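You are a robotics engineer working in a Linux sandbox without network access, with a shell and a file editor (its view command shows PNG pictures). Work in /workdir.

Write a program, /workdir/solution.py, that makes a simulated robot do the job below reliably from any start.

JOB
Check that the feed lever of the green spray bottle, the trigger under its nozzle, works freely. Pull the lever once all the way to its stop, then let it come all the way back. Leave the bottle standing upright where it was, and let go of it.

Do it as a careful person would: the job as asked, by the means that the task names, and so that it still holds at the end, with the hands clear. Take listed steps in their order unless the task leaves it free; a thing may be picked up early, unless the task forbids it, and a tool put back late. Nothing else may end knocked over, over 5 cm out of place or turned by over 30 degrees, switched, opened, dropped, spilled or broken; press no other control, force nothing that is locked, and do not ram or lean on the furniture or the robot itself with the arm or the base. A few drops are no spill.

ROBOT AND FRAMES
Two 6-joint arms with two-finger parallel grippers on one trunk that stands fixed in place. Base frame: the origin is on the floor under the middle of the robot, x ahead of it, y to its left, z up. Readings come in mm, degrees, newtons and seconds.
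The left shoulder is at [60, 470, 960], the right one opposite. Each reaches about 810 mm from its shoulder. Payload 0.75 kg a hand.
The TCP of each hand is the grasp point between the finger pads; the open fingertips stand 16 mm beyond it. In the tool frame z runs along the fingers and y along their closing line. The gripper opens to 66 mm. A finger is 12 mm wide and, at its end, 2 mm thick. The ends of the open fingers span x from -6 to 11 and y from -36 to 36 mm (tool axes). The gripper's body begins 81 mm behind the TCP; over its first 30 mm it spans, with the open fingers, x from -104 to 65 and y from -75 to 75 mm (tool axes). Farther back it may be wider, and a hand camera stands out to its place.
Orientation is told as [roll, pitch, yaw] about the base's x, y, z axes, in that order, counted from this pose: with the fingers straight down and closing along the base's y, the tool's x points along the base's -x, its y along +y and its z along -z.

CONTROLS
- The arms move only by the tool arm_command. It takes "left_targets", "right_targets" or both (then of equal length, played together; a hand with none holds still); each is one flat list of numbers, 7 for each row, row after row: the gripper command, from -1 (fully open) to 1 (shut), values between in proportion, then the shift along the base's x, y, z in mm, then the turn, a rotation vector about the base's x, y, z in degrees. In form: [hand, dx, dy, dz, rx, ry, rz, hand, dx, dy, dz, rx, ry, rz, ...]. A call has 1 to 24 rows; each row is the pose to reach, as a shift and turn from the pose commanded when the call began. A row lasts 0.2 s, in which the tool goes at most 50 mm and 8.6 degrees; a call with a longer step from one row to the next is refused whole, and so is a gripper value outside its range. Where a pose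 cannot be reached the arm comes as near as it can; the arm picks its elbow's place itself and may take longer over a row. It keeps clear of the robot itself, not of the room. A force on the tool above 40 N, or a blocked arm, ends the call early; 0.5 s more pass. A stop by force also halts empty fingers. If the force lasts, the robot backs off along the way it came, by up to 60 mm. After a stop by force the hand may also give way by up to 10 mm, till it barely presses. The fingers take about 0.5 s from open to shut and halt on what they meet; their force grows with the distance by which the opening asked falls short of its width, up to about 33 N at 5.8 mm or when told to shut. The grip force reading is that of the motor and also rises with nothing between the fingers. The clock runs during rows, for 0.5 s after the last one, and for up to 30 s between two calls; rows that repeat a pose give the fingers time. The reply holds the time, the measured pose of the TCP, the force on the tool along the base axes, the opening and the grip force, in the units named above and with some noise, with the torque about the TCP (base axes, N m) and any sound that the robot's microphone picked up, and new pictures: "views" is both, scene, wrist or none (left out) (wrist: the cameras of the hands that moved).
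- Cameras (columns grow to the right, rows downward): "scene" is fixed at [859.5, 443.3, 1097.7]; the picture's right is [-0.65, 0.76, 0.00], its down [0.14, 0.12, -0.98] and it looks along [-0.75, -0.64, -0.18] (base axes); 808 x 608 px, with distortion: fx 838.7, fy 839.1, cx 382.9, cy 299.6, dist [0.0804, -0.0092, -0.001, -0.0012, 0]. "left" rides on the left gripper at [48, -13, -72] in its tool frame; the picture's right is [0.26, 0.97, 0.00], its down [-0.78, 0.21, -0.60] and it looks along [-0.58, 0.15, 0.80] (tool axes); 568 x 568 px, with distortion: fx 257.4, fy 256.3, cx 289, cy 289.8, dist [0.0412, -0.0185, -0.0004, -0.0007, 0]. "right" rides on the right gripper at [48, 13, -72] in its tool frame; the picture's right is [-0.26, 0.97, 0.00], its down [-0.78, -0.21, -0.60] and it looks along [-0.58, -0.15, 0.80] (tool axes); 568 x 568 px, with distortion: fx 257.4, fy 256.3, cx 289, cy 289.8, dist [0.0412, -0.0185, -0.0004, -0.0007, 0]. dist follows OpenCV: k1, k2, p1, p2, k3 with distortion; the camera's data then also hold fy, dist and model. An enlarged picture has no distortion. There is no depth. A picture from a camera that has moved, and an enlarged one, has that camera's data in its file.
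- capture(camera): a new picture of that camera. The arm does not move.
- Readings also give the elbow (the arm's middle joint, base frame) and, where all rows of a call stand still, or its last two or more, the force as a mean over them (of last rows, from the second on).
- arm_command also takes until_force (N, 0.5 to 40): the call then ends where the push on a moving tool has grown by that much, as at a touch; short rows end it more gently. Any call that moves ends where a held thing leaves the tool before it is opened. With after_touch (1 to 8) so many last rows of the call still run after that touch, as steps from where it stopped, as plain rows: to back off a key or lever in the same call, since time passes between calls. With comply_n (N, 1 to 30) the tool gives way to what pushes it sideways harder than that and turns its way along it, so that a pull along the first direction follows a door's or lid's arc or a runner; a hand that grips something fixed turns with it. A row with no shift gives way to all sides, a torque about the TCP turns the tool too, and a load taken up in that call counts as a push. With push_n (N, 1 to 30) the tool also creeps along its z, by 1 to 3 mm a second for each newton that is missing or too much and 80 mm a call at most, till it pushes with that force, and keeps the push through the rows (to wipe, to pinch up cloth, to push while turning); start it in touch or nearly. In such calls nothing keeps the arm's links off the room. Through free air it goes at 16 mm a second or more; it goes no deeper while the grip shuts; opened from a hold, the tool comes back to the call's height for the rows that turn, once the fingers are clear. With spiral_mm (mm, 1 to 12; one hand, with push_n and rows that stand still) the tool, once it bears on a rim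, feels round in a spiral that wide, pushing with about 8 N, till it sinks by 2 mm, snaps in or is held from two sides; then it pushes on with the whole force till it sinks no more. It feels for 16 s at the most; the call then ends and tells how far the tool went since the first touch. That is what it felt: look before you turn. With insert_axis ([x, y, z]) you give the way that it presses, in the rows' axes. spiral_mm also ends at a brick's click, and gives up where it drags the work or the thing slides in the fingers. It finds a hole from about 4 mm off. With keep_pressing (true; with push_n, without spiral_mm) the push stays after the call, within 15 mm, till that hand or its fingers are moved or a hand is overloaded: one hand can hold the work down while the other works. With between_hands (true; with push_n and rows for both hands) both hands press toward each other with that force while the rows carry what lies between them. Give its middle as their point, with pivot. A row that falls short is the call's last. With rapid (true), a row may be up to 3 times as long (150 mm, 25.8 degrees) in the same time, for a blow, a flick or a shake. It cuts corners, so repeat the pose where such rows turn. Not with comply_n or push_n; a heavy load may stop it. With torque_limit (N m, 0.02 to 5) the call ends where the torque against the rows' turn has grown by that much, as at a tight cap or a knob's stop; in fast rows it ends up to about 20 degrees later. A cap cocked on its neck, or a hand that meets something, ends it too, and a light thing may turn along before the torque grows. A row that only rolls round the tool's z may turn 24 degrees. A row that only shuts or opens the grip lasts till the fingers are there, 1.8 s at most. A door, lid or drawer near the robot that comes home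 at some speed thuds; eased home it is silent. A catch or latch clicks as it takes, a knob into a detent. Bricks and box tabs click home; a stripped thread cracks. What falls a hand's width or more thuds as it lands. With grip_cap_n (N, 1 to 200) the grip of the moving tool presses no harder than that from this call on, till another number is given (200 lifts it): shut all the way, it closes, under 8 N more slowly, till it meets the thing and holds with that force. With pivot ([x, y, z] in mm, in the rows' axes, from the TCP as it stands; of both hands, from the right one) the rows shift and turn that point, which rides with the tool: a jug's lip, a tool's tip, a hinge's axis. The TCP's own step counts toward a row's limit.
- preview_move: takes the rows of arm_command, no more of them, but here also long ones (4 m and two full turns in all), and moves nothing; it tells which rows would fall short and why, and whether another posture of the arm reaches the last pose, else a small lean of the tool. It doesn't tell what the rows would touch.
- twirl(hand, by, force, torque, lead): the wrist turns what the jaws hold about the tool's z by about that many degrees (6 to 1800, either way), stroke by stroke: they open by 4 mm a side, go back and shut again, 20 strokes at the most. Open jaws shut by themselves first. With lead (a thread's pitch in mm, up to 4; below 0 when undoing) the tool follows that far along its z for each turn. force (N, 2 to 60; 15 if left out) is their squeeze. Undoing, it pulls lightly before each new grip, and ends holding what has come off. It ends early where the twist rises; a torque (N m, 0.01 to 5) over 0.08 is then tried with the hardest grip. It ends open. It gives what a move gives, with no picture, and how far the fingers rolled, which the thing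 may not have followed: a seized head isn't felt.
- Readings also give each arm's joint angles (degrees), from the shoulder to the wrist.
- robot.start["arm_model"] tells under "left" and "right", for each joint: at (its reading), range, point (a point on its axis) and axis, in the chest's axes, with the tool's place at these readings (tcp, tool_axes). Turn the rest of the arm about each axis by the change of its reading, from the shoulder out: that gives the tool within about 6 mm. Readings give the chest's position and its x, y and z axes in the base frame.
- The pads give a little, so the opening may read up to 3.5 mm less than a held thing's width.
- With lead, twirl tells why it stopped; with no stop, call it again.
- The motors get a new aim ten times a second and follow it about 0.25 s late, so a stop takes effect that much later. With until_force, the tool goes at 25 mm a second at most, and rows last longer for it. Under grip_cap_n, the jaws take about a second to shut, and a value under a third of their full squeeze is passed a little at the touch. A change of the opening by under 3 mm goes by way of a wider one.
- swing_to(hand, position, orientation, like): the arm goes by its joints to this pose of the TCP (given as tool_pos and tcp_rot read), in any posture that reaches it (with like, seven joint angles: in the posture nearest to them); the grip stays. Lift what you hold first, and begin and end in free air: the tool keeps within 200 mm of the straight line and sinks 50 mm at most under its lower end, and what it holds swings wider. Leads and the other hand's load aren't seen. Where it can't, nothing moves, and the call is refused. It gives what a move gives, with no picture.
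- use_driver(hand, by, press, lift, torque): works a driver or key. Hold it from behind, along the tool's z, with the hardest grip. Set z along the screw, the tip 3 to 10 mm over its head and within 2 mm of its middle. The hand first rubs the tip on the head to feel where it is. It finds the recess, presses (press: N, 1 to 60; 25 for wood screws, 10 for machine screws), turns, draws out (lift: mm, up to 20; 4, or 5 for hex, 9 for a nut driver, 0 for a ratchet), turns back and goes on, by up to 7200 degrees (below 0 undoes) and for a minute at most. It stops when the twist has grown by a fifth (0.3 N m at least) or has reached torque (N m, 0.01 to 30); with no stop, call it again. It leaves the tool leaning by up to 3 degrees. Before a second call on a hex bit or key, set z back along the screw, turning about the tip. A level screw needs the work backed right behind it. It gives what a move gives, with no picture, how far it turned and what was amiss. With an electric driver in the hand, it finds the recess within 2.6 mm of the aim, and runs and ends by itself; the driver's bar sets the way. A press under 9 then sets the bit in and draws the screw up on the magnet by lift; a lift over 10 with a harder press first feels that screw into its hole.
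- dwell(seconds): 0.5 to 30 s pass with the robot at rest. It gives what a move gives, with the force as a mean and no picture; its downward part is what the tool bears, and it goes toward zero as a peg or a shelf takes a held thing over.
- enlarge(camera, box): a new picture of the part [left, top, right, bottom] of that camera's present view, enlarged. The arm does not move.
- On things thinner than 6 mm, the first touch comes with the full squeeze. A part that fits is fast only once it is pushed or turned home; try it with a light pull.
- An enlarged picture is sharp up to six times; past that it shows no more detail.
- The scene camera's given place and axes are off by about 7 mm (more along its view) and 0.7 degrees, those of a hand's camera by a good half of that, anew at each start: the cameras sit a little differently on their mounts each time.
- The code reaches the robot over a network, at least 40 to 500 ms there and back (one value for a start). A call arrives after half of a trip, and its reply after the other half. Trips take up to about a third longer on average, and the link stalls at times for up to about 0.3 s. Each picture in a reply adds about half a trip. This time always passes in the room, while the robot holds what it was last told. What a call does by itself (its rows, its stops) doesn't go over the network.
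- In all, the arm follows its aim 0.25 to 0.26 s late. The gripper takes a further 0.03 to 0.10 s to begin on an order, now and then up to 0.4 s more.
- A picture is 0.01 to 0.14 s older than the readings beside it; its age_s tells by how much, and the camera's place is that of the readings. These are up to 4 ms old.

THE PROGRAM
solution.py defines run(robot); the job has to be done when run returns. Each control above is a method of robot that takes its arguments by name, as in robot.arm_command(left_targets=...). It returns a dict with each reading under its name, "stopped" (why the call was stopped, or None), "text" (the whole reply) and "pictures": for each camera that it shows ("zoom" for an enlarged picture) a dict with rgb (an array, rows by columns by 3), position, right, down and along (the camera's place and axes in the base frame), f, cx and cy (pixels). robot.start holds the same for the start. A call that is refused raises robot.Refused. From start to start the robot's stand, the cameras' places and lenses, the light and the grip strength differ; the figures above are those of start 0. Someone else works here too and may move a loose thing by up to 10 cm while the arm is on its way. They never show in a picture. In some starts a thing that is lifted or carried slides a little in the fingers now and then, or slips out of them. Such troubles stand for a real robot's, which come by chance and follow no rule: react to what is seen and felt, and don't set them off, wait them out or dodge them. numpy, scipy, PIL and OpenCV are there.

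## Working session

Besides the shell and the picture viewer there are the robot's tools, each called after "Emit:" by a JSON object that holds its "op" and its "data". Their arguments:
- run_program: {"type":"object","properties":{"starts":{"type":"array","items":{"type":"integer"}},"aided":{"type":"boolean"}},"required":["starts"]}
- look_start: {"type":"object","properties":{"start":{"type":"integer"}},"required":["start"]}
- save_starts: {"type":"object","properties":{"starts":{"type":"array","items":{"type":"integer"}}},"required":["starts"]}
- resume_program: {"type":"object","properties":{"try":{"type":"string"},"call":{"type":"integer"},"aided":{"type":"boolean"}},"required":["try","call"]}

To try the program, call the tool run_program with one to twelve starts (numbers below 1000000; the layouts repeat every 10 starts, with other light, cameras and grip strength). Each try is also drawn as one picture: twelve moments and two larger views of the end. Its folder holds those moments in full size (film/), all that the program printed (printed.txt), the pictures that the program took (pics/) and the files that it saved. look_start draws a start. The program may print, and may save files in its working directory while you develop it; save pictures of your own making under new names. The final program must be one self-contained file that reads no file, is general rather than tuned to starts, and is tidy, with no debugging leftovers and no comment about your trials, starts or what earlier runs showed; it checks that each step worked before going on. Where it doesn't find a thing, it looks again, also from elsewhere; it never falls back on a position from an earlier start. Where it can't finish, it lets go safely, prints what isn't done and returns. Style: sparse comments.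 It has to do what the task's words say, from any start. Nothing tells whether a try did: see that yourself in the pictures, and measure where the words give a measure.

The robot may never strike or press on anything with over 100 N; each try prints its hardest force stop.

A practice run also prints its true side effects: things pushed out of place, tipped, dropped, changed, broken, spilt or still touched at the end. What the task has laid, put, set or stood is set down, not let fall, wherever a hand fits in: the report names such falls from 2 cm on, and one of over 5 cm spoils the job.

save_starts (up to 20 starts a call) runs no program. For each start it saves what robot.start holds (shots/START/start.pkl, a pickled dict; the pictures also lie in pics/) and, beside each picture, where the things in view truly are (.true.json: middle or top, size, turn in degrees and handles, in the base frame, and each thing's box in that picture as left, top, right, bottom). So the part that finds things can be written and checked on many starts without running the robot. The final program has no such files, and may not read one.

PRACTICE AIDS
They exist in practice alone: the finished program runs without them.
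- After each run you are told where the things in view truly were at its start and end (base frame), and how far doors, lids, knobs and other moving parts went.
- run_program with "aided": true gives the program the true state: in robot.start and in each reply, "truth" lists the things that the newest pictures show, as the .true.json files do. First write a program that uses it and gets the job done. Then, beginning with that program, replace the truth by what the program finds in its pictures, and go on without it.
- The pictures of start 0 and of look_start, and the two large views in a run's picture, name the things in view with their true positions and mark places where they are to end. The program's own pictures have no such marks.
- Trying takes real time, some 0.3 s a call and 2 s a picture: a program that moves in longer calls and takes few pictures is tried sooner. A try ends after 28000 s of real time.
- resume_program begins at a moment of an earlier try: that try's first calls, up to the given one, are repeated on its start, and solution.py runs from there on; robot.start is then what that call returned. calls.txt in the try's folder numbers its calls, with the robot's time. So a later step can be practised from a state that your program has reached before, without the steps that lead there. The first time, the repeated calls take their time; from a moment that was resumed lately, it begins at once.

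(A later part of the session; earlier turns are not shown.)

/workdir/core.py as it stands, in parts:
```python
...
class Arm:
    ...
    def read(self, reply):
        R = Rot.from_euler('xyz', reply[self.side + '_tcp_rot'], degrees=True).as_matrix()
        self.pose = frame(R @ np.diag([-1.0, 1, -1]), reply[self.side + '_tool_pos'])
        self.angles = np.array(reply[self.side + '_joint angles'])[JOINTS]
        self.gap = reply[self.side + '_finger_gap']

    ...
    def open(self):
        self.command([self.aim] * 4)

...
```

```bash
cd /workdir && wc -l core.py && cat core.py
```

```text
761 core.py
"""Pull the spray bottle's trigger once: one hand comes in level from the side and squeezes
the trigger against the collar, steered by an outline model fitted to the hand camera's pictures."""
from contextlib import suppress

import cv2
import numpy as np
from numpy.linalg import inv, norm
from scipy.spatial.transform import Rotation as Rot

# The bottle, in mm: origin on the neck's axis at the foot, x toward the nozzle, z up.
# Round parts are rows of (z, half length[, half width]), flat ones outlines of (x, z).
BODY = [(2, 40, 24.7), (7, 40.9, 25.6), (32, 40.7, 26.3), (71, 40.8, 26.2), (81, 39.8, 25.3), (91, 35.8, 22.9),
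        (103.2, 29.6, 18.9), (115.3, 23.6, 18.6), (125.5, 18.6, 17.6), (134.6, 14.1, 14.4), (143, 13.3, 13.4),
        (164, 13.4, 13.6)]
COLLAR = [(161.9, 16.4), (179.3, 16.5), (179.9, 16.1)]
STEM = [(182, 10.9), (196, 10.9)]
LEVER = [(30.5, 204.4), (37.3, 204.4), (44.9, 174), (41, 176.2), (42.2, 156.4), (40.2, 156.1)]
NOZZLE = [(45.5, 206.8), (56.1, 206.8), (56.1, 219.3), (45.5, 219.2)]
HEAD = [(40.6, 204.5), (40.5, 220.4), (-20.9, 217.1), (-25.5, 214.6), (13.7, 196), (-29.3, 209.9), (-19.2, 194.3),
        (-36.2, 185.1), (-33.3, 182.7)]
HINGE = np.array([35.0, 0, 203])
NECK = np.array([0, 0, 162.0])
STROKE = 20.0
GREEN, ORANGE, WHITE = range(3)

# Corners of a finger in the tool frame, y counted outward from half the opening.
FINGER = np.array([(8.3, -0.06, 15.9), (-1.45, -0.19, 15.8), (-24.8, 6.24, -48), (18.26, 5.84, -38),
                   (8.3, 1.77, 15.9), (17.3, 21.63, -29.7)])
FINGER_EDGES = [(0, 1, 6), (1, 2, 30), (0, 3, 16), (4, 5, 20)]
OPEN = 66.0

# Height of the TCP, and x of the lever where the pad meets it. The fingers go in low, where there is
# more room, and squeeze at the lever's knee, where the push is level and cannot tip the bottle.
ENTRY, KNEE = (157.0, 43.6), (166.0, 44.9)
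CLOSING_FORCES = (14, 18, 23, 28, 33)
EASING_FORCES = (8, 2)

JOINTS = [0, 1, 3, 4, 5, 6]
SLACK = np.array([0.28, 2.65, 1.1, 0.4, 0.5, 0.35])

STANDOFF = 200.0
# Stations: distance from the grip, and how far off (across the jaws, otherwise) the hand may leave each.
WAY_IN = [(155, 20, 25), (110, 12, 15), (65, 4, 6), (32, 2, 3), (17, 0.8, 2), (8, 1.3, 2.5), (0, 1.3, 2.5)]
WAY_OUT = [(0, 1.2, 3), (8, 1.6, 3.5), (20, 4, 6), (50, 10, 12)]
# Places to search from, for the left hand: position and heading of the fingers.
LOOKOUTS = [((400, 330, 1080), -55), ((330, 230, 1120), -20), ((520, 380, 1080), -85)]


class Trouble(Exception):
    pass


class Disturbed(Trouble):
    """The approach has to begin anew."""


def frame(R, p):
    T = np.eye(4)
    T[:3, :3], T[:3, 3] = R, p
    return T


def apply(T, points):
    return np.asarray(points, float) @ T[:3, :3].T + T[:3, 3]


def turn(vector):
    return Rot.from_rotvec(vector, degrees=True).as_matrix()


def twist(A, B):
    """The shift and turn, in the outer axes, that take pose A to pose B."""
    return np.r_[B[:3, 3] - A[:3, 3], Rot.from_matrix(B[:3, :3] @ A[:3, :3].T).as_rotvec(degrees=True)]


def moved(T, step):
    return frame(turn(step[3:]) @ T[:3, :3], T[:3, 3] + step[:3])


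def nudged(T, step, about=np.zeros(3)):
    """T after a step in its own axes."""
    R = turn(step[3:6])
    return T @ frame(R, step[:3] + about - R @ about)


def heading(T):
    return turn([0, 0, np.degrees(np.arctan2(T[1, 0], T[0, 0]))])


def ramp(x, low, high):
    return np.clip((x - low) / (high - low), 0, 1)


def eased(n):
    s = np.linspace(0, 1, n + 1)[1:]
    return s * s * (3 - 2 * s)


def rings(rows):
    a = np.linspace(0, 2 * np.pi, 40, endpoint=False)
    c, s = np.cos(a), np.sin(a)
    out = []
    for row in rows:
        power = 2 + 0.6 * ramp(row[1] / row[-1], 1, 1.5)
        k = (np.abs(c) ** power + np.abs(s) ** power) ** (-1 / power)
        out.append(np.stack([row[1] * c * k, row[-1] * s * k, np.full(len(a), row[0])], 1))
    return out


def slab(corners, half_width, rounding):
    ball = np.array([p for p in np.ndindex(3, 3, 3) if p != (1, 1, 1)]) - 1.0
    ball *= rounding / norm(ball, axis=1)[:, None]
    return np.vstack([ball + (x, y, z) for x, z in corners for y in (-half_width, half_width)])


PARTS = [('body', GREEN, np.vstack(rings(BODY[i:i + 2]))) for i in range(len(BODY) - 1)] + [
    ('collar', ORANGE, np.vstack(rings(COLLAR))), ('stem', ORANGE, np.vstack(rings(STEM))),
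    ('lever', ORANGE, slab(LEVER[:4], 5, 2)), ('lever', ORANGE, slab(LEVER[2:], 5, 2)),
    ('head', WHITE, slab(HEAD[:7], 8.8, 3.5)), ('head', WHITE, slab(HEAD[5:], 8.8, 3.5)),
    ('nozzle', ORANGE, slab(NOZZLE, 6.3, 1.7))]


def swung(points, angle):
    return (points - HINGE) @ turn([0, angle, 0]).T + HINGE


def far_to_near(T):
    eye = inv(T)[:3, 3]
    rank = dict(body=1, collar=2, stem=3, head=5, lever=4 if eye[0] > 0 else 0, nozzle=6 if eye[0] > 45 else 4)
    return sorted(PARTS, key=lambda part: rank[part[0]])


def likeness(rgb):
    """How green, orange and white each colour is, from 0 to 1."""
    r, g, b = np.moveaxis(rgb, -1, 0)
    top = rgb.max(-1)
    hue = (g - b) / np.maximum(r - b, 1)
    green = ramp((g - np.maximum(r, b)) / (g + 12), 0.08, 0.22)
    orange = ramp((r - b) / (r + 15), 0.2, 0.38) * ramp(hue, 0.15, 0.3) * ramp(hue, 1.15, 1.0)
    white = ramp((top - rgb.min(-1)) / (top + 10), 0.25, 0.15) * ramp(top, 50, 75)
    return np.stack([green, orange, white], -1)


class View:
    def __init__(self, picture):
        self.rgb = np.asarray(picture['rgb'], np.float32)
        self.f = np.array([picture['f'], picture.get('fy', picture['f'])])
        self.centre = np.array([picture['cx'], picture['cy']])
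        self.dist = np.asarray(picture.get('dist', np.zeros(5)), float)
        axes = np.stack([picture['right'], picture['down'], picture['along']], 1)
        self.pose = frame(Rot.from_matrix(axes).as_matrix(), picture['position'])
        self.hidden = np.zeros(self.rgb.shape[:2], np.uint8)
        self.hidden_beyond = 0.0

    def project(self, points):
        xy = points[:, :2] / np.maximum(points[:, 2:], 1)
        x, y = xy.T
        k1, k2, p1, p2, k3 = self.dist
        r = np.minimum(x * x + y * y, 2.6)
        bend = np.stack([2 * p1 * x * y + p2 * (r + 2 * x * x), p1 * (r + 2 * y * y) + 2 * p2 * x * y], 1)
        return (xy * (1 + r * (k1 + r * (k2 + r * k3)))[:, None] + bend) * self.f + self.centre

    def rays(self, pixels):
        """Unit directions in the base frame."""
        K = np.array([[self.f[0], 0, self.centre[0]], [0, self.f[1], self.centre[1]], [0, 0, 1]])
        xy = cv2.undistortPoints(np.asarray(pixels, float).reshape(-1, 1, 2), K, self.dist)[:, 0]
        rays = np.c_[xy, np.ones(len(xy))] @ self.pose[:3, :3].T
        return rays / norm(rays, axis=1)[:, None]

    def hide_fingers(self, mount, gap):
        solid = np.vstack([FINGER, [(-25, 24, -48), (19, 24, -42)]]) + [0, gap / 2, 0]
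        for side in (-1, 1):
            pixels = self.project(apply(mount, solid * [1, side, 1]))
            cv2.fillConvexPoly(self.hidden, cv2.convexHull(pixels.round().astype(np.int32)), 1)
        self.hidden = cv2.dilate(self.hidden, np.ones((7, 7)))
        self.hidden_beyond = apply(mount, [0, 0, 16])[2]

    def shows(self, points):
        pixels = self.project(points)
        ok = (pixels >= 4).all(1) & (pixels < np.array(self.hidden.shape[::-1]) - 5).all(1) & (points[:, 2] > 10)
        u, v = pixels[ok].astype(int).T
        ok[ok] = (self.hidden[v, u] == 0) | (points[ok, 2] < self.hidden_beyond)
        return ok

    def scan(self, pixels, normals, reach):
        """Colours and their slope across an edge, at half-pixel steps."""
        steps = np.arange(-reach - 3, reach + 3.1, 0.5)
        line = pixels[:, None] + normals[:, None] * steps[:, None]
        along = normals[:, None, ::-1] * [1, -1]
        rgb = sum(cv2.remap(self.rgb, (line + k * along).astype(np.float32), None, cv2.INTER_LINEAR,
                            borderMode=cv2.BORDER_REPLICATE) for k in (-1, 0, 1)) / 3
        slope = norm(rgb[:, 8:-4] - rgb[:, 4:-8], axis=2) + norm(rgb[:, 7:-5] - rgb[:, 5:-7], axis=2)
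        return rgb, slope


def best_edges(slope, merit, reach):
    """The offset and merit of the best slope peak in each scan."""
    steps = np.linspace(-reach, reach, slope.shape[1])
    a, b, c = slope[:, :-2], slope[:, 1:-1], slope[:, 2:]
    merit = merit[:, 1:-1] * (b >= a) * (b > c)
    exact = steps[1:-1] + 0.25 * np.clip((a - c) / np.minimum(a - 2 * b + c, -1e-6), -1, 1)
    pick = np.arange(len(slope)), (merit * np.exp(-0.5 * (steps[1:-1] / reach) ** 2)).argmax(1)
    return exact[pick], merit[pick]


def finger_points(gap):
    """Points on the fingers' straight edges, and the edges' directions."""
    points, along = [], []
    for side in (-1, 1):
        corners = (FINGER + [0, gap / 2, 0]) * [1, side, 1]
        for a, b, n in FINGER_EDGES:
            points.append(np.linspace(corners[a], corners[b], n + 2)[1:-1])
            along.append(np.tile(corners[b] - corners[a], (n, 1)))
    return np.vstack(points), np.vstack(along)


def fit_mount(views, gap, nominal):
    """The tool's pose in the hand camera's frame, from the fingers' edges, and the share of them matched."""
    lens = views[0]
    points, along = finger_points(gap)

    def sketch(x, points=points):
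        return lens.project(apply(nudged(nominal, x), points))

    def normals_at(x):
        d = sketch(x, points + 0.01 * along) - sketch(x)
        return d[:, ::-1] * [1, -1] / norm(d, axis=1)[:, None]

    x = np.zeros(6)
    normals = normals_at(x)
    grid = np.stack(np.meshgrid(*[np.arange(-12, 12.1, 0.9)] * 3), -1).reshape(-1, 3)
    slopes = [np.dstack(np.gradient(cv2.GaussianBlur(np.log(v.rgb.mean(2) + 20), (0, 0), 2))[::-1]) for v in views]
    scores = []
    for batch in np.array_split(grid, 16):
        pixels = sketch(x, (points + batch[:, None]).reshape(-1, 3)).reshape(len(batch), -1, 2).astype(np.float32)
        sampled = np.stack([cv2.remap(slope, pixels, None, cv2.INTER_LINEAR) for slope in slopes])
        across, lengthwise = (sampled * normals).sum(3), (sampled * normals[:, ::-1] * [1, -1]).sum(3)
        scores.append(np.clip(np.abs(across) - np.abs(lengthwise), 0, 0.03).mean((0, 2)))
    x[:3] = grid[np.concatenate(scores).argmax()]

    prior = np.array([0.05, 0.05, 0.05, 40, 40, 40])
    for reach in (6, 4, 3, 2):
        pixels, normals = sketch(x), normals_at(x)
        slope = np.vstack([v.scan(pixels, normals, reach)[1] for v in views])
        shift, strength = best_edges(slope, slope, reach)
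        trust = ramp(strength, 10, 35) * np.tile(lens.shows(apply(nudged(nominal, x), points)), len(views))
        J = np.stack([((sketch(x + 1e-3 * e) - pixels) * normals).sum(1) / 1e-3 for e in np.eye(6)], 1)
        J = np.tile(J, (len(views), 1))
        dx = np.zeros(6)
        for scale in (1, 0.5, 0.3):
            w = trust / (1 + ((J @ dx - shift) / (scale * reach)) ** 2) ** 2
            dx = np.linalg.solve(J.T @ (J * w[:, None]) + np.diag(prior), J.T @ (w * shift) - prior * x)
        x = x + dx
    return nudged(nominal, x), np.mean((np.abs(J @ dx - shift) < 1) & (trust > 0.3))


def outline(view, T, angle):
    """Model points on the bottle's visible outlines, with their picture normals, colours and parts."""
    hulls = []
    for name, colour, points in far_to_near(T):
        seen = apply(T, swung(points, angle) if name == 'lever' else points)
        xy = seen[:, :2] / np.maximum(seen[:, 2:], 1) * view.f
        a = cv2.convexHull(xy.astype(np.float32), returnPoints=False)[:, 0]
        b = np.roll(a, -1)
        length = norm(xy[b] - xy[a], axis=1) + 1e-9
        sides = (xy[b] - xy[a])[:, ::-1] * [1, -1] / length[:, None]
        ends = np.cumsum(length)
        at = np.arange(0.5, ends[-1], max(3.0, ends[-1] / 150))
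        e = np.searchsorted(ends, at)
        t = ((ends[e] - at) / length[e])[:, None]
        za, zb = seen[a[e], 2:], seen[b[e], 2:]
        u = t * zb / (t * zb + (1 - t) * za)
        hulls.append(dict(name=name, colour=colour, sides=sides, offsets=(sides * xy[a]).sum(1), normals=sides[e],
                          xy=xy[a[e]] * t + xy[b[e]] * (1 - t), points=points[a[e]] * u + points[b[e]] * (1 - u)))
    columns = []
    for i, hull in enumerate(hulls):
        keep = np.ones(len(hull['xy']), bool)
        for j, other in enumerate(hulls):
            if j > i or (j < i and other['colour'] == hull['colour']):
                margin = 2 if other['name'] != hull['name'] else -0.02 if hull['name'] == 'body' else 0.02
                keep[keep] = (hull['xy'][keep] @ other['sides'].T - other['offsets']).max(1) > margin
        columns.append((hull['points'][keep], hull['normals'][keep], np.full(keep.sum(), hull['colour']),
                        np.full(keep.sum(), hull['name'])))
    return [np.concatenate(column) for column in zip(*columns)]


class Fit:
    """The bottle's pose T in the camera's frame and its lever's angle, fitted to a picture's edges."""

    def __init__(self, view, T, angle=0.0, lever_free=False):
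        self.T, self.angle, self.quality, self.matched = T, angle, 0.0, 0
        for reach in (14, 10, 7, 5, 3, 3):
            points, normals, colours, names = outline(view, self.T, self.angle)
            shown = view.shows(self.placed(points, names))
            if shown.sum() < 40:
                return
            points, normals, colours, names = points[shown], normals[shown], colours[shown], names[shown]
            pixels = view.project(self.placed(points, names))
            rgb, slope = view.scan(pixels, normals, reach)
            like = np.take_along_axis(likeness(rgb), colours[:, None, None], 2)[..., 0]
            inside = (like[:, :-12] + like[:, 2:-10]) / 2
            outside = (like[:, 12:] + like[:, 10:-2]) / 2 * np.where(colours == WHITE, 0.4, 0.85)[:, None]
            shift, merit = best_edges(slope, (slope > 12) * np.sqrt(slope) * inside * (1 - outside), reach)
            trust = (merit > 1.3) * np.where(colours == WHITE, 0.3, 1.0)

            def misfit(x):
                gaps = ((view.project(self.placed(points, names, x)) - pixels) * normals).sum(1) - shift
                lean = np.degrees(view.pose[2, :3] @ nudged(self.T, x)[:3, :2])
                return np.r_[gaps, 0.5 * lean, x[6] * (0.02 if lever_free else 100)]

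            x = np.zeros(7)
            r = misfit(x)
            J = np.stack([(misfit(1e-3 * e) - r) / 1e-3 for e in np.eye(7)], 1)
            for scale in (1, 0.5, 0.3, 0.2):
                w = np.r_[trust / (1 + ((r + J @ x)[:-3] / (scale * reach)) ** 2) ** 2, 1, 1, 1]
                x = -np.linalg.solve(J.T @ (J * w[:, None]) + 0.02 * reach * np.eye(7), J.T @ (w * r))
            good = (trust > 0) & (np.abs(misfit(x)[:-3]) < 1.3)
            self.T, self.angle = nudged(self.T, x, NECK), self.angle + x[6]
        self.matched = good.sum()
        self.quality = min(good[names == n].sum() / max((names == n).sum(), 12) for n in ('body', 'collar', 'lever'))

    def placed(self, points, names, x=np.zeros(7)):
< truncated lines 325-419 >
...@ frame(np.array(self.model['tool_axes']).T, self.model['tcp'])
        return T, np.stack([np.r_[np.radians(np.cross(a, T[:3, 3] - p)), a] for a, p in hinges], 1)

    def joint_change(self, step, free=np.ones(6, bool), rounds=4):
        """The change of the free joints that moves the tool by this step, and what is left of the step."""
        goal = moved(self.chain(self.angles)[0], step)
        change = np.zeros(6)
        for _ in range(rounds):
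            T, J = self.chain(self.angles + change)
            d = np.linalg.lstsq(J[:, free], twist(T, goal), rcond=1e-3)[0]
            change[free] += d / max(1, np.abs(d).max() / 12)
            if np.abs(d).max() < 0.001:
                break
        return change, twist(self.chain(self.angles + change)[0], goal)

    def room_at(self, pose):
        """Degrees left to the nearest joint limit or singularity at this pose; below 0 if out of reach."""
        change, rest = self.joint_change(twist(self.pose, pose), rounds=24)
        angles = self.angles + change
        low, high = np.array(self.model['range'])[JOINTS].T
        room = min((angles - low).min(), (high - angles).min(), angles[2] - 12, abs(angles[4]) - 10)
        return room if norm(rest) < 1 else -1

    def lag(self):
        return self.joint_change(twist(self.pose, self.aim))[0]

    def guess_slack(self):
        middle = self.lag() * (np.arange(6) != 1)
        self.lag_up, self.lag_down = middle + SLACK / 2, middle - SLACK / 2

    def command(self, poses, grip=-1.0, **options):
        rows = [float(v) for pose in poses for v in (grip, *twist(self.aim, pose))]
        reply = self.robot.arm_command(**{self.side + '_targets': rows}, views='none', **options)
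        self.read(reply)
        self.aim = self.pose if reply['stopped'] else poses[-1]
        return reply['stopped']

    def squeeze(self, force):
        self.command([self.aim] * 4, 1.0, grip_cap_n=force)

    def open(self):
        self.command([self.aim] * 4)

    def play(self, poses):
        poses = poses + poses[-1:]
        for first in range(0, len(poses), 24):
            stopped = self.command(poses[first:first + 24])
            if stopped:
                raise Disturbed(f'the {self.side} arm {stopped}')

    def fly(self, goal, height):
        """Up to this height, across, and down to the goal."""
        height = max(height, self.aim[2, 3], goal[2, 3])
        poses = [self.aim]
        for end in [frame(T[:3, :3], [*T[:2, 3], height]) for T in (self.aim, goal)] + [goal]:
            begin = poses[-1]
            step = twist(begin, end)
            n = int(max(norm(step[:3]) / 28, norm(step[3:]) / 5.4)) + 2
            poses += [moved(begin, step * s) for s in eased(n)]
        self.yaw_error = 0.0
        self.play(poses[1:])
        self.guess_slack()

    def shift(self, step, reserve=0.15):
        """A short, exact move: each joint's friction slack is taken up first, and learnt from the outcome."""
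        change = self.joint_change(step)[0]
        if abs(change[1]) < 0.25:
            change = self.joint_change(step, free=np.arange(6) != 1)[0]
        up, down = change > 0.04, change < -0.04
        lag = self.lag()
        resting = np.clip(lag, self.lag_down + reserve * SLACK, self.lag_up - reserve * SLACK)
        take_up = np.where(up, self.lag_up, np.where(down, self.lag_down, resting)) - lag
        n = int(max(norm(step[:3]) / 12, norm(step[3:]) / 2)) + 2
        path = [take_up / 2, take_up] + [take_up + change * s for s in eased(n)]
        begin = self.chain(self.angles + lag)[0]
        self.play([moved(self.aim, twist(begin, self.chain(self.angles + lag + q)[0])) for q in path])
        lag = self.lag()
        self.lag_up = np.where(up, 0.2 * self.lag_up + 0.8 * lag, self.lag_up)
        self.lag_down = np.where(down, 0.2 * self.lag_down + 0.8 * lag, self.lag_down)
        width = np.clip(self.lag_up - self.lag_down, 0.85 * SLACK, 1.15 * SLACK)
        self.lag_up = np.where(down, self.lag_down + width, self.lag_up)
        self.lag_down = np.where(up, self.lag_up - width, self.lag_down)

    def rest(self):
        """Aim at the middle of each joint's slack, so that the hand does not creep."""
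        self.shift(np.zeros(6), reserve=0.45)


def level(bearing, position):
    """A pose with the fingers level, at this angle from the x axis, and the camera up."""
    z = turn([0, 0, bearing])[:, 0]
    return frame(np.stack([[0, 0, 1], np.cross(z, [0, 0, 1]), z], 1), position)


def gripped(height, lever_x):
    """Points of the collar and the lever that come between the pads."""
    return np.vstack([rings(COLLAR)[0], slab([(lever_x, height + 8)], 5, 2)])


def grip_pose(flank, skew, height, lever_x):
    """The tool in the bottle's frame, its tips centred on collar and lever, from this flank and skewed toward
    the nozzle. The more it is skewed, the more it rolls, to keep the rear finger under the head's tail."""
    R = turn([0, -np.clip((skew - 3) / 3, 0, 4), 0]) @ level(flank * (skew - 90), 0)[:3, :3]
    across = gripped(height, lever_x) @ R[:, 1]
    up, _, lever_depth = np.array([lever_x, 0, height]) @ R
    depth = max(height * R[2, 2] - 9.5, lever_depth - 14)
    return frame(R, R @ [up, (across.max() + across.min()) / 2, depth])


def backed(T, distance, rise=0.0):
    return T @ frame(np.eye(3), [rise, 0, -distance])


def apart(A, B):
    """The level distance between the necks of two poses of the bottle, and the angle between them."""
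    return norm((apply(A, NECK) - apply(B, NECK))[:2]), norm(twist(A, B)[3:])


class Job:
    def __init__(self, robot):
        self.robot = robot
        self.arms = [Arm(robot, 'left'), Arm(robot, 'right')]
        self.arm = None
        self.distance = STANDOFF
        self.stood = None
        self.todo = ['pulling the lever to its stop', 'letting the lever come back',
                     'leaving the bottle upright in its place with the hands clear']

    def fly(self, arm, goal, height):
        if self.arm not in (None, arm):
            self.arm.fly(self.arm.home, height)
        self.arm = arm
        arm.fly(goal, height)

    def views(self):
        def scene():
            return View(self.robot.capture(camera='scene')['pictures']['scene'])

        yield scene()
        for arm in self.arms:
            yield arm.view()
        for arm in self.arms:
            for (x, y, z), bearing in LOOKOUTS:
                self.fly(arm, level(arm.sign * bearing, [x, arm.sign * y, z]), z + 50)
                yield arm.view()
                yield scene()

    def survey(self):
        for view in self.views():
            fit = locate(view)
            if fit:
                self.bottle = view.pose @ fit.T
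                return
        raise Trouble('the bottle was not found')

    def station(self, grip, distance=0.0):
        return backed(grip_pose(self.flank, self.skew, *grip), distance)

    def choose(self):
        """Pick the hand and its way in: as square to the lever as its reach allows."""
        options = []
        for arm in self.arms:
            for flank in (1, -1):
                for skew in range(-14, 45, 2):
                    entry = self.bottle @ grip_pose(flank, skew, *ENTRY)
                    if arm.sign * entry[1, 2] > 0.5:
                        continue
                    room = min(arm.room_at(backed(entry, distance)) for distance in (0, STANDOFF))
                    if room > 1:
                        change = 15 * (arm is not self.arm) if self.arm else 3 * (arm.side == 'right')
                        options.append((abs(skew - 2) + 3 * max(0, 6 - room) + change, arm, flank, skew))
        if not options:
            raise Trouble('the lever is out of reach')
        _, arm, self.flank, self.skew = min(options, key=lambda option: option[0])
        return arm

    def take_stand(self):
        """Bring a hand to the bottle's side, where its camera has the bottle in view."""
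        self.stood = None
        self.survey()
        for attempt in range(4):
            arm = self.choose()
            upright = frame(heading(self.bottle), apply(self.bottle, NECK) - NECK)
            standoff = backed(upright @ self.station(ENTRY), STANDOFF, 50)
            off = twist(arm.pose, standoff)
            if attempt and arm is self.arm and norm(off[:3]) < 80 and norm(off[3:]) < 20:
                return
            self.fly(arm, standoff, upright[2, 3] + 350)
            arm.calibrate()
            self.look()
        raise Disturbed('the bottle keeps changing its place')

    def look(self, lever=None):
        """Fit the bottle in the hand camera; with a guess of the lever's angle, that is measured too."""
        arm = self.arm
        camera = arm.tool() @ inv(arm.mount)
        for _ in range(2):
            view = arm.view()
            fit = Fit(view, inv(camera) @ self.bottle, lever or 0.0, lever is not None)
            if not fit.sure:
                fit = locate(view)
            if fit:
                self.bottle, self.lever = camera @ fit.T, fit.angle
                return
        raise Disturbed('the hand camera lost the bottle')

    def standing(self):
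        """The pose that the bottle would take if it leant on no finger."""
        if self.stood is None:
            return self.bottle
        lean = np.degrees(np.cross(self.bottle[:3, 2], self.stood[:3, 2]))
        return moved(self.bottle, np.r_[0, 0, 0, lean * ramp(norm(lean), 0.3, 1.2)])

    def check_unmoved(self, earlier, shift, angle):
        if np.any(np.array(apart(earlier, self.bottle)) > (shift, angle)):
            raise Disturbed('the bottle has moved')

    def steer(self, grip, distance, across, otherwise):
        """Bring the hand to a station; tells whether it got within these bounds."""
        arm = self.arm
        for tries_left in range(8, -1, -1):
            bottle = self.standing()
            hand = inv(bottle) @ arm.tool()
            if self.stood is not None:
                self.check_unmoved(self.stood, 20, 25)
                self.skew = np.degrees(np.arcsin(hand[0, 2]))
            goal = self.station(grip, distance)
            step = twist(hand, goal)
            off = np.abs(np.r_[step[:3] @ goal[:3, :3], norm(step[3:])])
            if (off < (otherwise, across, otherwise, otherwise + 0.5)).all():
                return True
            if not tries_left:
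                return False
            far, self.distance = max(self.distance, distance), distance
            arm.shift(np.r_[heading(bottle) @ step[:3], bottle[:3, :3] @ step[3:]])
            self.look()
            if self.stood is None:
                self.check_unmoved(bottle, 3 + 0.08 * far, 3 + 0.03 * far)

    def approach(self):
        arm, first = self.arm, None
        for distance, across, otherwise in WAY_IN:
            if not self.steer(ENTRY, distance, across, otherwise):
                raise Disturbed('the hand did not line up with the lever')
            # The way that the hand is seen to go, against the way read, tells how far off its heading is read.
            relative = inv(arm.tool()) @ self.bottle
            read, seen = complex(*arm.pose[:2, 3]), complex(*(arm.pose[:3, :3] @ apply(relative, NECK))[:2])
            if first is None:
                first = read, seen
            elif distance > 15:
                arm.yaw_error = np.clip(np.angle((first[1] - seen) / (read - first[0]), deg=True), -12, 12)
                self.bottle = arm.tool() @ relative
        self.stood = self.bottle
        if not self.steer(KNEE, 0, 1.0, 1.6):
            raise Disturbed("the hand did not line up with the lever's knee")
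        arm.rest()

    def read_lever(self):
        """The lever's angle as seen or, failing that, as told by the opening."""
        rest_gap = np.ptp(gripped(*KNEE) @ self.station(KNEE)[:3, 1])
        guess = np.clip((rest_gap - self.arm.gap) * 1.9, 0, STROKE)
        try:
            self.look(guess)
        except Disturbed:
            return guess
        return self.lever

    def pull(self):
        """Squeeze harder in steps, till more force moves the lever no farther."""
        for force in CLOSING_FORCES:
            gap = self.arm.gap
            self.arm.squeeze(force)
            if self.arm.gap < 42:
                raise Disturbed('a finger slid off')
            angle = self.read_lever()
            stalled = force > 20 and gap - self.arm.gap < 0.7
            if stalled and not 2 < angle < STROKE - 1:
                break
        if angle < STROKE - 2:
            raise Trouble(f'the lever goes only {angle:.0f} of {STROKE:.0f} degrees')

    def release(self):
        for force in EASING_FORCES:
            self.arm.squeeze(force)
        for _ in range(4):
            self.arm.open()
            angle = self.read_lever()
            if angle < 1.5 and self.arm.gap > OPEN - 1.5:
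                return
        raise Trouble(f'the lever stays at {angle:.0f} degrees')

    def let_go(self):
        """Open, come out from around the bottle by sight where that can be done, and back away along the fingers."""
        if self.distance == STANDOFF:
            return
        self.arm.open()
        if self.stood is not None:
            with suppress(Disturbed):
                self.look()
                self.steer(KNEE, 0, 1.1, 4)
                for station in WAY_OUT:
                    self.steer(ENTRY, *station)
        outward = -self.arm.tool()[:3, 2] * [1, 1, 0]
        for length in (20, STANDOFF - self.distance - 20):
            self.arm.shift(np.r_[outward * length, 0, 0, 0])
        self.distance = STANDOFF

    def inspect(self):
        self.look()
        shift, angle = apart(self.stood, self.bottle)
        if shift > 30 or angle > 25 or self.bottle[:3, 2] @ self.stood[:3, 2] < np.cos(np.radians(8)):
            raise Trouble(f'the bottle is {shift:.0f} mm and {angle:.0f} degrees off its place')
        if norm(self.arm.tool()[:3, 3] - apply(self.bottle, NECK)) < STANDOFF / 2:
            raise Trouble('the hand is still near the bottle')

    def do(self):
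        for _ in range(5):
            try:
                self.take_stand()
                self.approach()
                self.pull()
                break
            except Disturbed as why:
                print(f'Backing off, as {why}.')
                self.let_go()
        else:
            raise Trouble('the hand got no hold of the lever')
        self.todo.pop(0)
        self.release()
        self.todo.pop(0)
        self.let_go()
        self.inspect()


def run(robot):
    job = Job(robot)
    try:
        job.do()
        print('Done: the lever went to its stop and came all the way back; the bottle stands in its place.')
    except (Trouble, robot.Refused) as why:
        print(f'Not done, as {why}: {"; ".join(job.todo)}.')
        try:
            job.let_go()
        except (Trouble, robot.Refused) as why:
            print(f'The hand may not be clear of the bottle, as {why}.')
```

```bash
cd /workdir && cat dev.py && cat summ.py && ls runs
```

```text
import pickle, traceback
np.set_printoptions(precision=1, suppress=True, linewidth=190)
LOG = []
class Spy:
    def __init__(self, robot):
        self.r = robot; self.start = robot.start; self.Refused = robot.Refused; self.t = 0; self.truth = None; self.last = robot.start
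    def capture(self, **k):
        r = self.r.capture(**k); LOG.append((self.last, r)); self.truth = r.get('truth'); return r
    def arm_command(self, **k):
        r = self.r.arm_command(**k); self.t = r['time_s']; self.last = r
        if r['stopped'] or 'sound' in r['text'] or 'short' in r['text']: print('REPLY', r['stopped'], [l for l in r['text'].split('\n') if 'sound' in l or 'short' in l])
        return r
    def __getattr__(self, n): return getattr(self.r, n)
_look = Job.look
def look(self, *a, **k):
    _look(self, *a, **k)
    t = self.robot.truth; s = ''
    if t:
        t = {t['name']: t for t in (t if isinstance(t, list) else t['things'])}
        tr, b = t.get('degreaser spray bottle trigger'), t.get('degreaser spray bottle')
        if tr and b: s = f"| true {tr['now']} pv {tr['pivot']} yaw {b['yaw']} tilt {b['tilt']}"
    arm = self.arm
    E = self.station(ENTRY); e = twist(E, inv(self.bottle) @ arm.tool()); e = np.r_[e[:3] @ E[:3, :3], e[3:] @ E[:3, :3]]
    c = np.degrees(np.cross(self.stood[:3, 2], self.bottle[:3, 2]))[:2] if self.stood is not None else ''
    print(f"{self.robot.t:5.1f} q{LASTQ[0]:.2f}", e, f"gap {arm.gap} F {self.robot.last[arm.side+'_gripper_force']} lever {self.lever:.1f}", apply(self.bottle, NECK),
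          f"h {np.degrees(np.arctan2(self.bottle[1,0],self.bottle[0,0])):.1f} ye {arm.yaw_error:.1f} {c}", s)
Job.look = look
_choose = Job.choose
def choose(self):
    arm = _choose(self); print('choose', arm.side, 'skew %.0f' % self.skew, 'room %.1f' % arm.room_at(self.bottle @ self.station(ENTRY)), apply(self.bottle, NECK)); return arm
Job.choose = choose
LASTQ = [0]
_init = Fit.__init__
def init(self, *a, **k):
    _init(self, *a, **k); LASTQ[0] = self.quality
Fit.__init__ = init
_fm = fit_mount
def fit_mount(views, gap, nominal):
    M, q = _fm(views, gap, nominal); print('mount', twist(np.eye(4), inv(nominal) @ M), round(q, 2)); return M, q
_run = run
import sys, io, builtins
def run(robot):
    out = open('trace.txt', 'w'); real = sys.stdout
    class Tee:
        def write(self, s):
            out.write(s)
            if s.startswith(('Done', 'Not done', 'Backing', 'The hand', 'REPLY')): real.write(s + '\n')
        def flush(self): pass
    sys.stdout = Tee()
    try: _run(Spy(robot))
    finally:
        sys.stdout = real; out.close(); pickle.dump(LOG, open('log.pkl', 'wb'))
import sys,glob,re
import numpy as np
for d in sorted(glob.glob(f'runs/{sys.argv[1]}_start*'),key=lambda d:int(d.split('start')[1])):
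    try: L=open(d+'/trace.txt').read().split('\n')
    except FileNotFoundError: continue
    ch=[re.sub(r' \[.*','',l).replace('choose ','') for l in L if l.startswith('choose')]
    mo=[l.split()[-1] for l in L if l.startswith('mount')]
    rows=[]
    for l in L:
        m=re.match(r'\s*([\d.]+) q([\d.]+) \[(.*?)\] gap ([\d.]+) F ([\d.-]+) lever ([\d.-]+) \[(.*?)\] h ([\d.-]+) ye ([\d.-]+) ?(\[.*?\])?',l)
        if m: rows.append(dict(t=float(m[1]),q=float(m[2]),e=np.array(m[3].split(),float),gap=float(m[4]),F=float(m[5]),lev=float(m[6]),neck=np.array(m[7].split(),float),h=float(m[8]),ye=float(m[9]),lean=np.array(m[10][1:-1].split(),float) if m[10] else np.zeros(2)))
    sq=[i for i,r in enumerate(rows) if r['gap']<64]
    if not sq: print(d,ch,mo,'no squeeze',len(rows));continue
    pre=rows[:sq[0]];post=rows[sq[-1]+1:]
    ins=[r['e'][1] for r in pre if r['e'][2]>-13 and r['e'][0]<5]
    f=rows[sq[-1]]
    print(d[10:],ch[-1],mo,f"n {len(pre)}/{len(sq)}/{len(post)} in y {min(ins):.1f}..{max(ins):.1f} grip",pre[-1]['e'][:3],f"full gap {f['gap']} F {f['F']} lev {f['lev']} rear {abs(f['e'][1])+f['gap']/2:.1f} h {f['e'][0]} lean {max(np.linalg.norm(r['lean']) for r in rows):.1f} dyaw {rows[-1]['h']-pre[-1]['h']:.1f} ye {f['ye']} qmin {min(r['q'] for r in rows[1:]):.2f}")
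002_start0
003_start1
003_start10
003_start11
003_start12
003_start2
003_start3
003_start4
003_start5
003_start6
003_start7
003_start8
003_start9
004_start1
004_start2
004_start6
005_start0
006_start0
007_start0
008_start0
008_start1
008_start2
009_start1
010_start0
010_start1
010_start2
011_start10
011_start11
011_start12
011_start13
011_start14
011_start3
011_start4
011_start5
011_start6
011_start7
011_start8
011_start9
```

```bash
cd /workdir && sed -n 322,424p core.py
```

```text
    def placed(self, points, names, x=np.zeros(7)):
        points = np.where((names == 'lever')[:, None], swung(points, self.angle + x[6]), points)
        return apply(nudged(self.T, x, NECK), points)

    @property
    def sure(self):
        return self.quality > 0.5


def rough_poses(view):
    """Poses of an upright bottle under the tops of the largest green patches, the likeliest first."""
    like = likeness(cv2.GaussianBlur(view.rgb, (0, 0), 1))
    green = cv2.morphologyEx((like[..., GREEN] > 0.7).astype(np.uint8), cv2.MORPH_OPEN, np.ones((5, 5)))
    _, patches, stats, _ = cv2.connectedComponentsWithStats(green)
    gain = (like * [1.6, 6, 1] - [0.6, 3, 1]) * (view.hidden == 0)[..., None]
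    gain = cv2.resize(np.dstack([np.zeros(green.shape), gain]), None, fx=0.25, fy=0.25, interpolation=cv2.INTER_AREA)
    to_camera = inv(view.pose)
    found = []
    for patch in 1 + np.argsort(-stats[1:, cv2.CC_STAT_AREA])[:3]:
        if stats[patch, cv2.CC_STAT_AREA] < 250:
            break
        rays = view.rays(np.argwhere(patches == patch)[:, ::-1])
        ray = rays[rays[:, 2] >= np.percentile(rays[:, 2], 98)].mean(0)
        across = np.cross(ray, [0, 0, 1])

        def pose(x):
            neck = view.pose[:3, 3] + np.exp(x[0]) * ray + x[2] * across + [0, 0, x[3]]
            return to_camera @ frame(turn([0, 0, x[1]]), neck - NECK)

        def score(x):
            T = pose(x)
            labels = np.zeros(gain.shape[:2], np.uint8)
            for _, colour, points in far_to_near(T):
                pixels = np.clip(view.project(apply(T, points[::3])) / 4, -2000, 2000)
                cv2.fillConvexPoly(labels, cv2.convexHull((pixels * 8).astype(np.int32)), colour + 1, shift=3)
            return np.take_along_axis(gain, labels[..., None], 2).sum()

        far = max(np.arange(4.1, 7.1, 0.1), key=lambda d: max(score([d, yaw, 0, 0]) for yaw in (0, 60, 180, 240)))
        for yaw in range(0, 360, 45):
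            x = np.array([far, yaw, 0, 0])
            best = score(x)
            for size in (1, 1, 1, 0.5, 0.5, 0.25):
                for step in np.diag([0.06, 12, 4, 4]) * size:
                    best, x = max([(best, x)] + [(score(y), y) for y in (x - step, x + step)], key=lambda s: s[0])
            found.append((best, pose(x)))
    return [T for best, T in sorted(found, key=lambda s: -s[0])[:4] if best > 0]


def locate(view):
    fits = [Fit(view, T) for T in rough_poses(view)]
    return max((fit for fit in fits if fit.sure), key=lambda fit: fit.matched, default=None)


class Arm:
    def __init__(self, robot, side):
        self.robot, self.side = robot, side
        self.sign = 1 if side == 'left' else -1
        start = robot.start
        self.model = start['arm_model'][side]
        self.chest = frame(np.array(start['chest axes']).T, start['chest position'])
        self.read(start)
        self.aim = self.home = self.pose
        self.finger_views = [View(start['pictures'][side])]
        self.mount = self.nominal_mount = inv(self.finger_views[0].pose) @ self.pose
        self.yaw_error = 0.0
        self.guess_slack()

    def read(self, reply):
        R = Rot.from_euler('xyz', reply[self.side + '_tcp_rot'], degrees=True).as_matrix()
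        self.pose = frame(R @ np.diag([-1.0, 1, -1]), reply[self.side + '_tool_pos'])
        self.angles = np.array(reply[self.side + '_joint angles'])[JOINTS]
        self.gap = reply[self.side + '_finger_gap']

    def tool(self):
        return moved(self.pose, np.array([0, 0, 0, 0, 0, -self.yaw_error]))

    def view(self):
        view = View(self.robot.capture(camera=self.side)['pictures'][self.side])
        view.hide_fingers(self.mount, self.gap)
        return view

    def calibrate(self):
        self.finger_views = self.finger_views[-2:] + [self.view()]
        self.mount, matched = fit_mount(self.finger_views, OPEN, self.nominal_mount)
        if matched < 0.5:
            raise Disturbed('the hand camera does not show the fingers clearly')

    def chain(self, angles):
        """The tool's pose at these joint angles, and its Jacobian."""
        T, hinges = self.chest, []
        for j, angle in zip(JOINTS, angles):
            axis, point = np.array(self.model['axis'][j]), np.array(self.model['point'][j])
            hinges.append((T[:3, :3] @ axis, apply(T, point)))
            R = turn(axis * (angle - self.model['at'][j]))
            T = T @ frame(R, point - R @ point)
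        T = T @ frame(np.array(self.model['tool_axes']).T, self.model['tcp'])
        return T, np.stack([np.r_[np.radians(np.cross(a, T[:3, 3] - p)), a] for a, p in hinges], 1)

    def joint_change(self, step, free=np.ones(6, bool), rounds=4):
        """The change of the free joints that moves the tool by this step, and what is left of the step."""
        goal = moved(self.chain(self.angles)[0], step)
        change = np.zeros(6)
        for _ in range(rounds):
```

```bash
cd /workdir && cat core.py dev.py > solution.py && python3 -c "import ast;ast.parse(open('solution.py').read())" && echo ok
```

```text
ok
```

Emit:
{"op": "run_program", "data": {"starts": [15,16,17,18,19]}}

```text
start 15: the program ran to its end; ended at 80 s after 63 calls; force stops 0; side effects: none; picture: runs/012_start15/film.png
truly, at the start (base frame, mm): degreaser spray bottle trigger middle [599.0, 0.0, 960.0], turned to -0.0 degrees (shut 0.0, open 20.0); degreaser spray bottle middle [568.0, 0.0, 892.0], turned 180.0 degrees
truly, at the end (base frame, mm): degreaser spray bottle trigger middle [602.0, 1.0, 960.0], turned to -0.0 degrees (shut 0.0, open 20.0); degreaser spray bottle middle [571.0, 0.0, 892.0], turned -180.0 degrees; spanner middle [730.0, 170.0, 784.0], turned -84.0 degrees; wire brush middle [725.0, -119.0, 794.0], turned 83.0 degrees; near left strap middle [927.0, 84.0, 805.0], turned to 0.0 degrees (shut 0.0, open 50.0)
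truly, parts that move: degreaser spray bottle trigger turns from 0 (shut) to 20 (open) degrees: -0 at the start, -0 to 20 on the way, -0 at the end; near left strap turns from 0 (shut) to 50 (open) degrees: 0 at the start, 0 to 0 on the way, 0 at the end
Done: the lever went to its stop and came all the way back; the bottle stands in its place.

start 16: the program ran to its end; ended at 60 s after 49 calls; force stops 0; side effects: none; picture: runs/012_start16/film.png
truly, at the start (base frame, mm): degreaser spray bottle trigger middle [549.0, 50.0, 960.0], turned to -0.0 degrees (shut 0.0, open 20.0); degreaser spray bottle middle [518.0, 50.0, 892.0], turned -180.0 degrees; wire brush middle [675.0, -69.0, 794.0], turned 83.0 degrees; spanner middle [680.0, 220.0, 784.0], turned -84.0 degrees; sanding block middle [670.0, -330.0, 795.0], turned -98.0 degrees
truly, at the end (base frame, mm): degreaser spray bottle trigger middle [551.0, 51.0, 960.0], turned to -0.0 degrees (shut 0.0, open 20.0); degreaser spray bottle middle [520.0, 51.0, 892.0], turned -179.0 degrees; spanner middle [680.0, 220.0, 784.0], turned -84.0 degrees; wire brush middle [675.0, -69.0, 794.0], turned 83.0 degrees; near left strap middle [877.0, 134.0, 805.0], turned to 0.0 degrees (shut 0.0, open 50.0); sanding block middle [670.0, -330.0, 795.0], turned -98.0 degrees
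truly, parts that move: degreaser spray bottle trigger turns from 0 (shut) to 20 (open) degrees: -0 at the start, -0 to 20 on the way, -0 at the end; near left strap turns from 0 (shut) to 50 (open) degrees: 0 at the start, 0 to 0 on the way, 0 at the end
Done: the lever went to its stop and came all the way back; the bottle stands in its place.

start 17: the program ran to its end; ended at 76 s after 55 calls; force stops 0; side effects: none; picture: runs/012_start17/film.png
truly, at the start (base frame, mm): degreaser spray bottle trigger middle [549.0, 0.0, 960.0], turned to -0.0 degrees (shut 0.0, open 20.0); degreaser spray bottle middle [518.0, 0.0, 892.0], turned 180.0 degrees; wire brush middle [675.0, -119.0, 794.0], turned 83.0 degrees; spanner middle [680.0, 170.0, 784.0], turned -84.0 degrees
truly, at the end (base frame, mm): degreaser spray bottle trigger middle [556.0, 1.0, 960.0], turned to -0.0 degrees (shut 0.0, open 20.0); degreaser spray bottle middle [526.0, 0.0, 892.0], turned -179.0 degrees; spanner middle [680.0, 170.0, 784.0], turned -84.0 degrees; wire brush middle [675.0, -119.0, 794.0], turned 83.0 degrees; near left strap middle [877.0, 84.0, 805.0], turned to 0.0 degrees (shut 0.0, open 50.0)
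truly, parts that move: degreaser spray bottle trigger turns from 0 (shut) to 20 (open) degrees: -0 at the start, -0 to 20 on the way, -0 at the end; near left strap turns from 0 (shut) to 50 (open) degrees: 0 at the start, 0 to 0 on the way, 0 at the end
Done: the lever went to its stop and came all the way back; the bottle stands in its place.

start 18: the program ran to its end; ended at 64 s after 53 calls; force stops 0; side effects: none; picture: runs/012_start18/film.png
truly, at the start (base frame, mm): degreaser spray bottle trigger middle [599.0, 0.0, 960.0], turned to -0.0 degrees (shut 0.0, open 20.0); degreaser spray bottle middle [568.0, 0.0, 892.0], turned 180.0 degrees
truly, at the end (base frame, mm): degreaser spray bottle trigger middle [603.0, 1.0, 960.0], turned to -0.0 degrees (shut 0.0, open 20.0); degreaser spray bottle middle [573.0, 0.0, 892.0], turned -179.0 degrees; wire brush middle [725.0, -119.0, 794.0], turned 83.0 degrees; near left strap middle [927.0, 84.0, 805.0], turned to 0.0 degrees (shut 0.0, open 50.0); near left strap nut middle [942.0, 107.0, 812.0], turned -90.0 degrees
truly, parts that move: degreaser spray bottle trigger turns from 0 (shut) to 20 (open) degrees: -0 at the start, -0 to 20 on the way, -0 at the end; near left strap turns from 0 (shut) to 50 (open) degrees: 0 at the start, 0 to 0 on the way, 0 at the end
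Done: the lever went to its stop and came all the way back; the bottle stands in its place.

start 19: the program ran to its end; ended at 70 s after 51 calls; force stops 0; side effects: none; picture: runs/012_start19/film.png
truly, at the start (base frame, mm): degreaser spray bottle trigger middle [549.0, 50.0, 960.0], turned to -0.0 degrees (shut 0.0, open 20.0); degreaser spray bottle middle [519.0, 50.0, 892.0], turned 180.0 degrees; spanner middle [680.0, 220.0, 784.0], turned -84.0 degrees; wire brush middle [675.0, -69.0, 794.0], turned 83.0 degrees
truly, at the end (base frame, mm): degreaser spray bottle trigger middle [551.0, 50.0, 960.0], turned to -0.0 degrees (shut 0.0, open 20.0); degreaser spray bottle middle [521.0, 50.0, 892.0], turned -180.0 degrees; spanner middle [680.0, 220.0, 784.0], turned -84.0 degrees; wire brush middle [675.0, -69.0, 794.0], turned 83.0 degrees; steel test plate middle [450.0, 600.0, 783.0], turned -87.0 degrees; near left strap middle [877.0, 134.0, 805.0], turned to 0.0 degrees (shut 0.0, open 50.0); near left strap nut middle [892.0, 157.0, 812.0], turned -90.0 degrees
truly, parts that move: degreaser spray bottle trigger turns from 0 (shut) to 20 (open) degrees: -0 at the start, -0 to 20 on the way, -0 at the end; near left strap turns from 0 (shut) to 50 (open) degrees: 0 at the start, 0 to 0 on the way, 0 at the end
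Done: the lever went to its stop and came all the way back; the bottle stands in its place.
```

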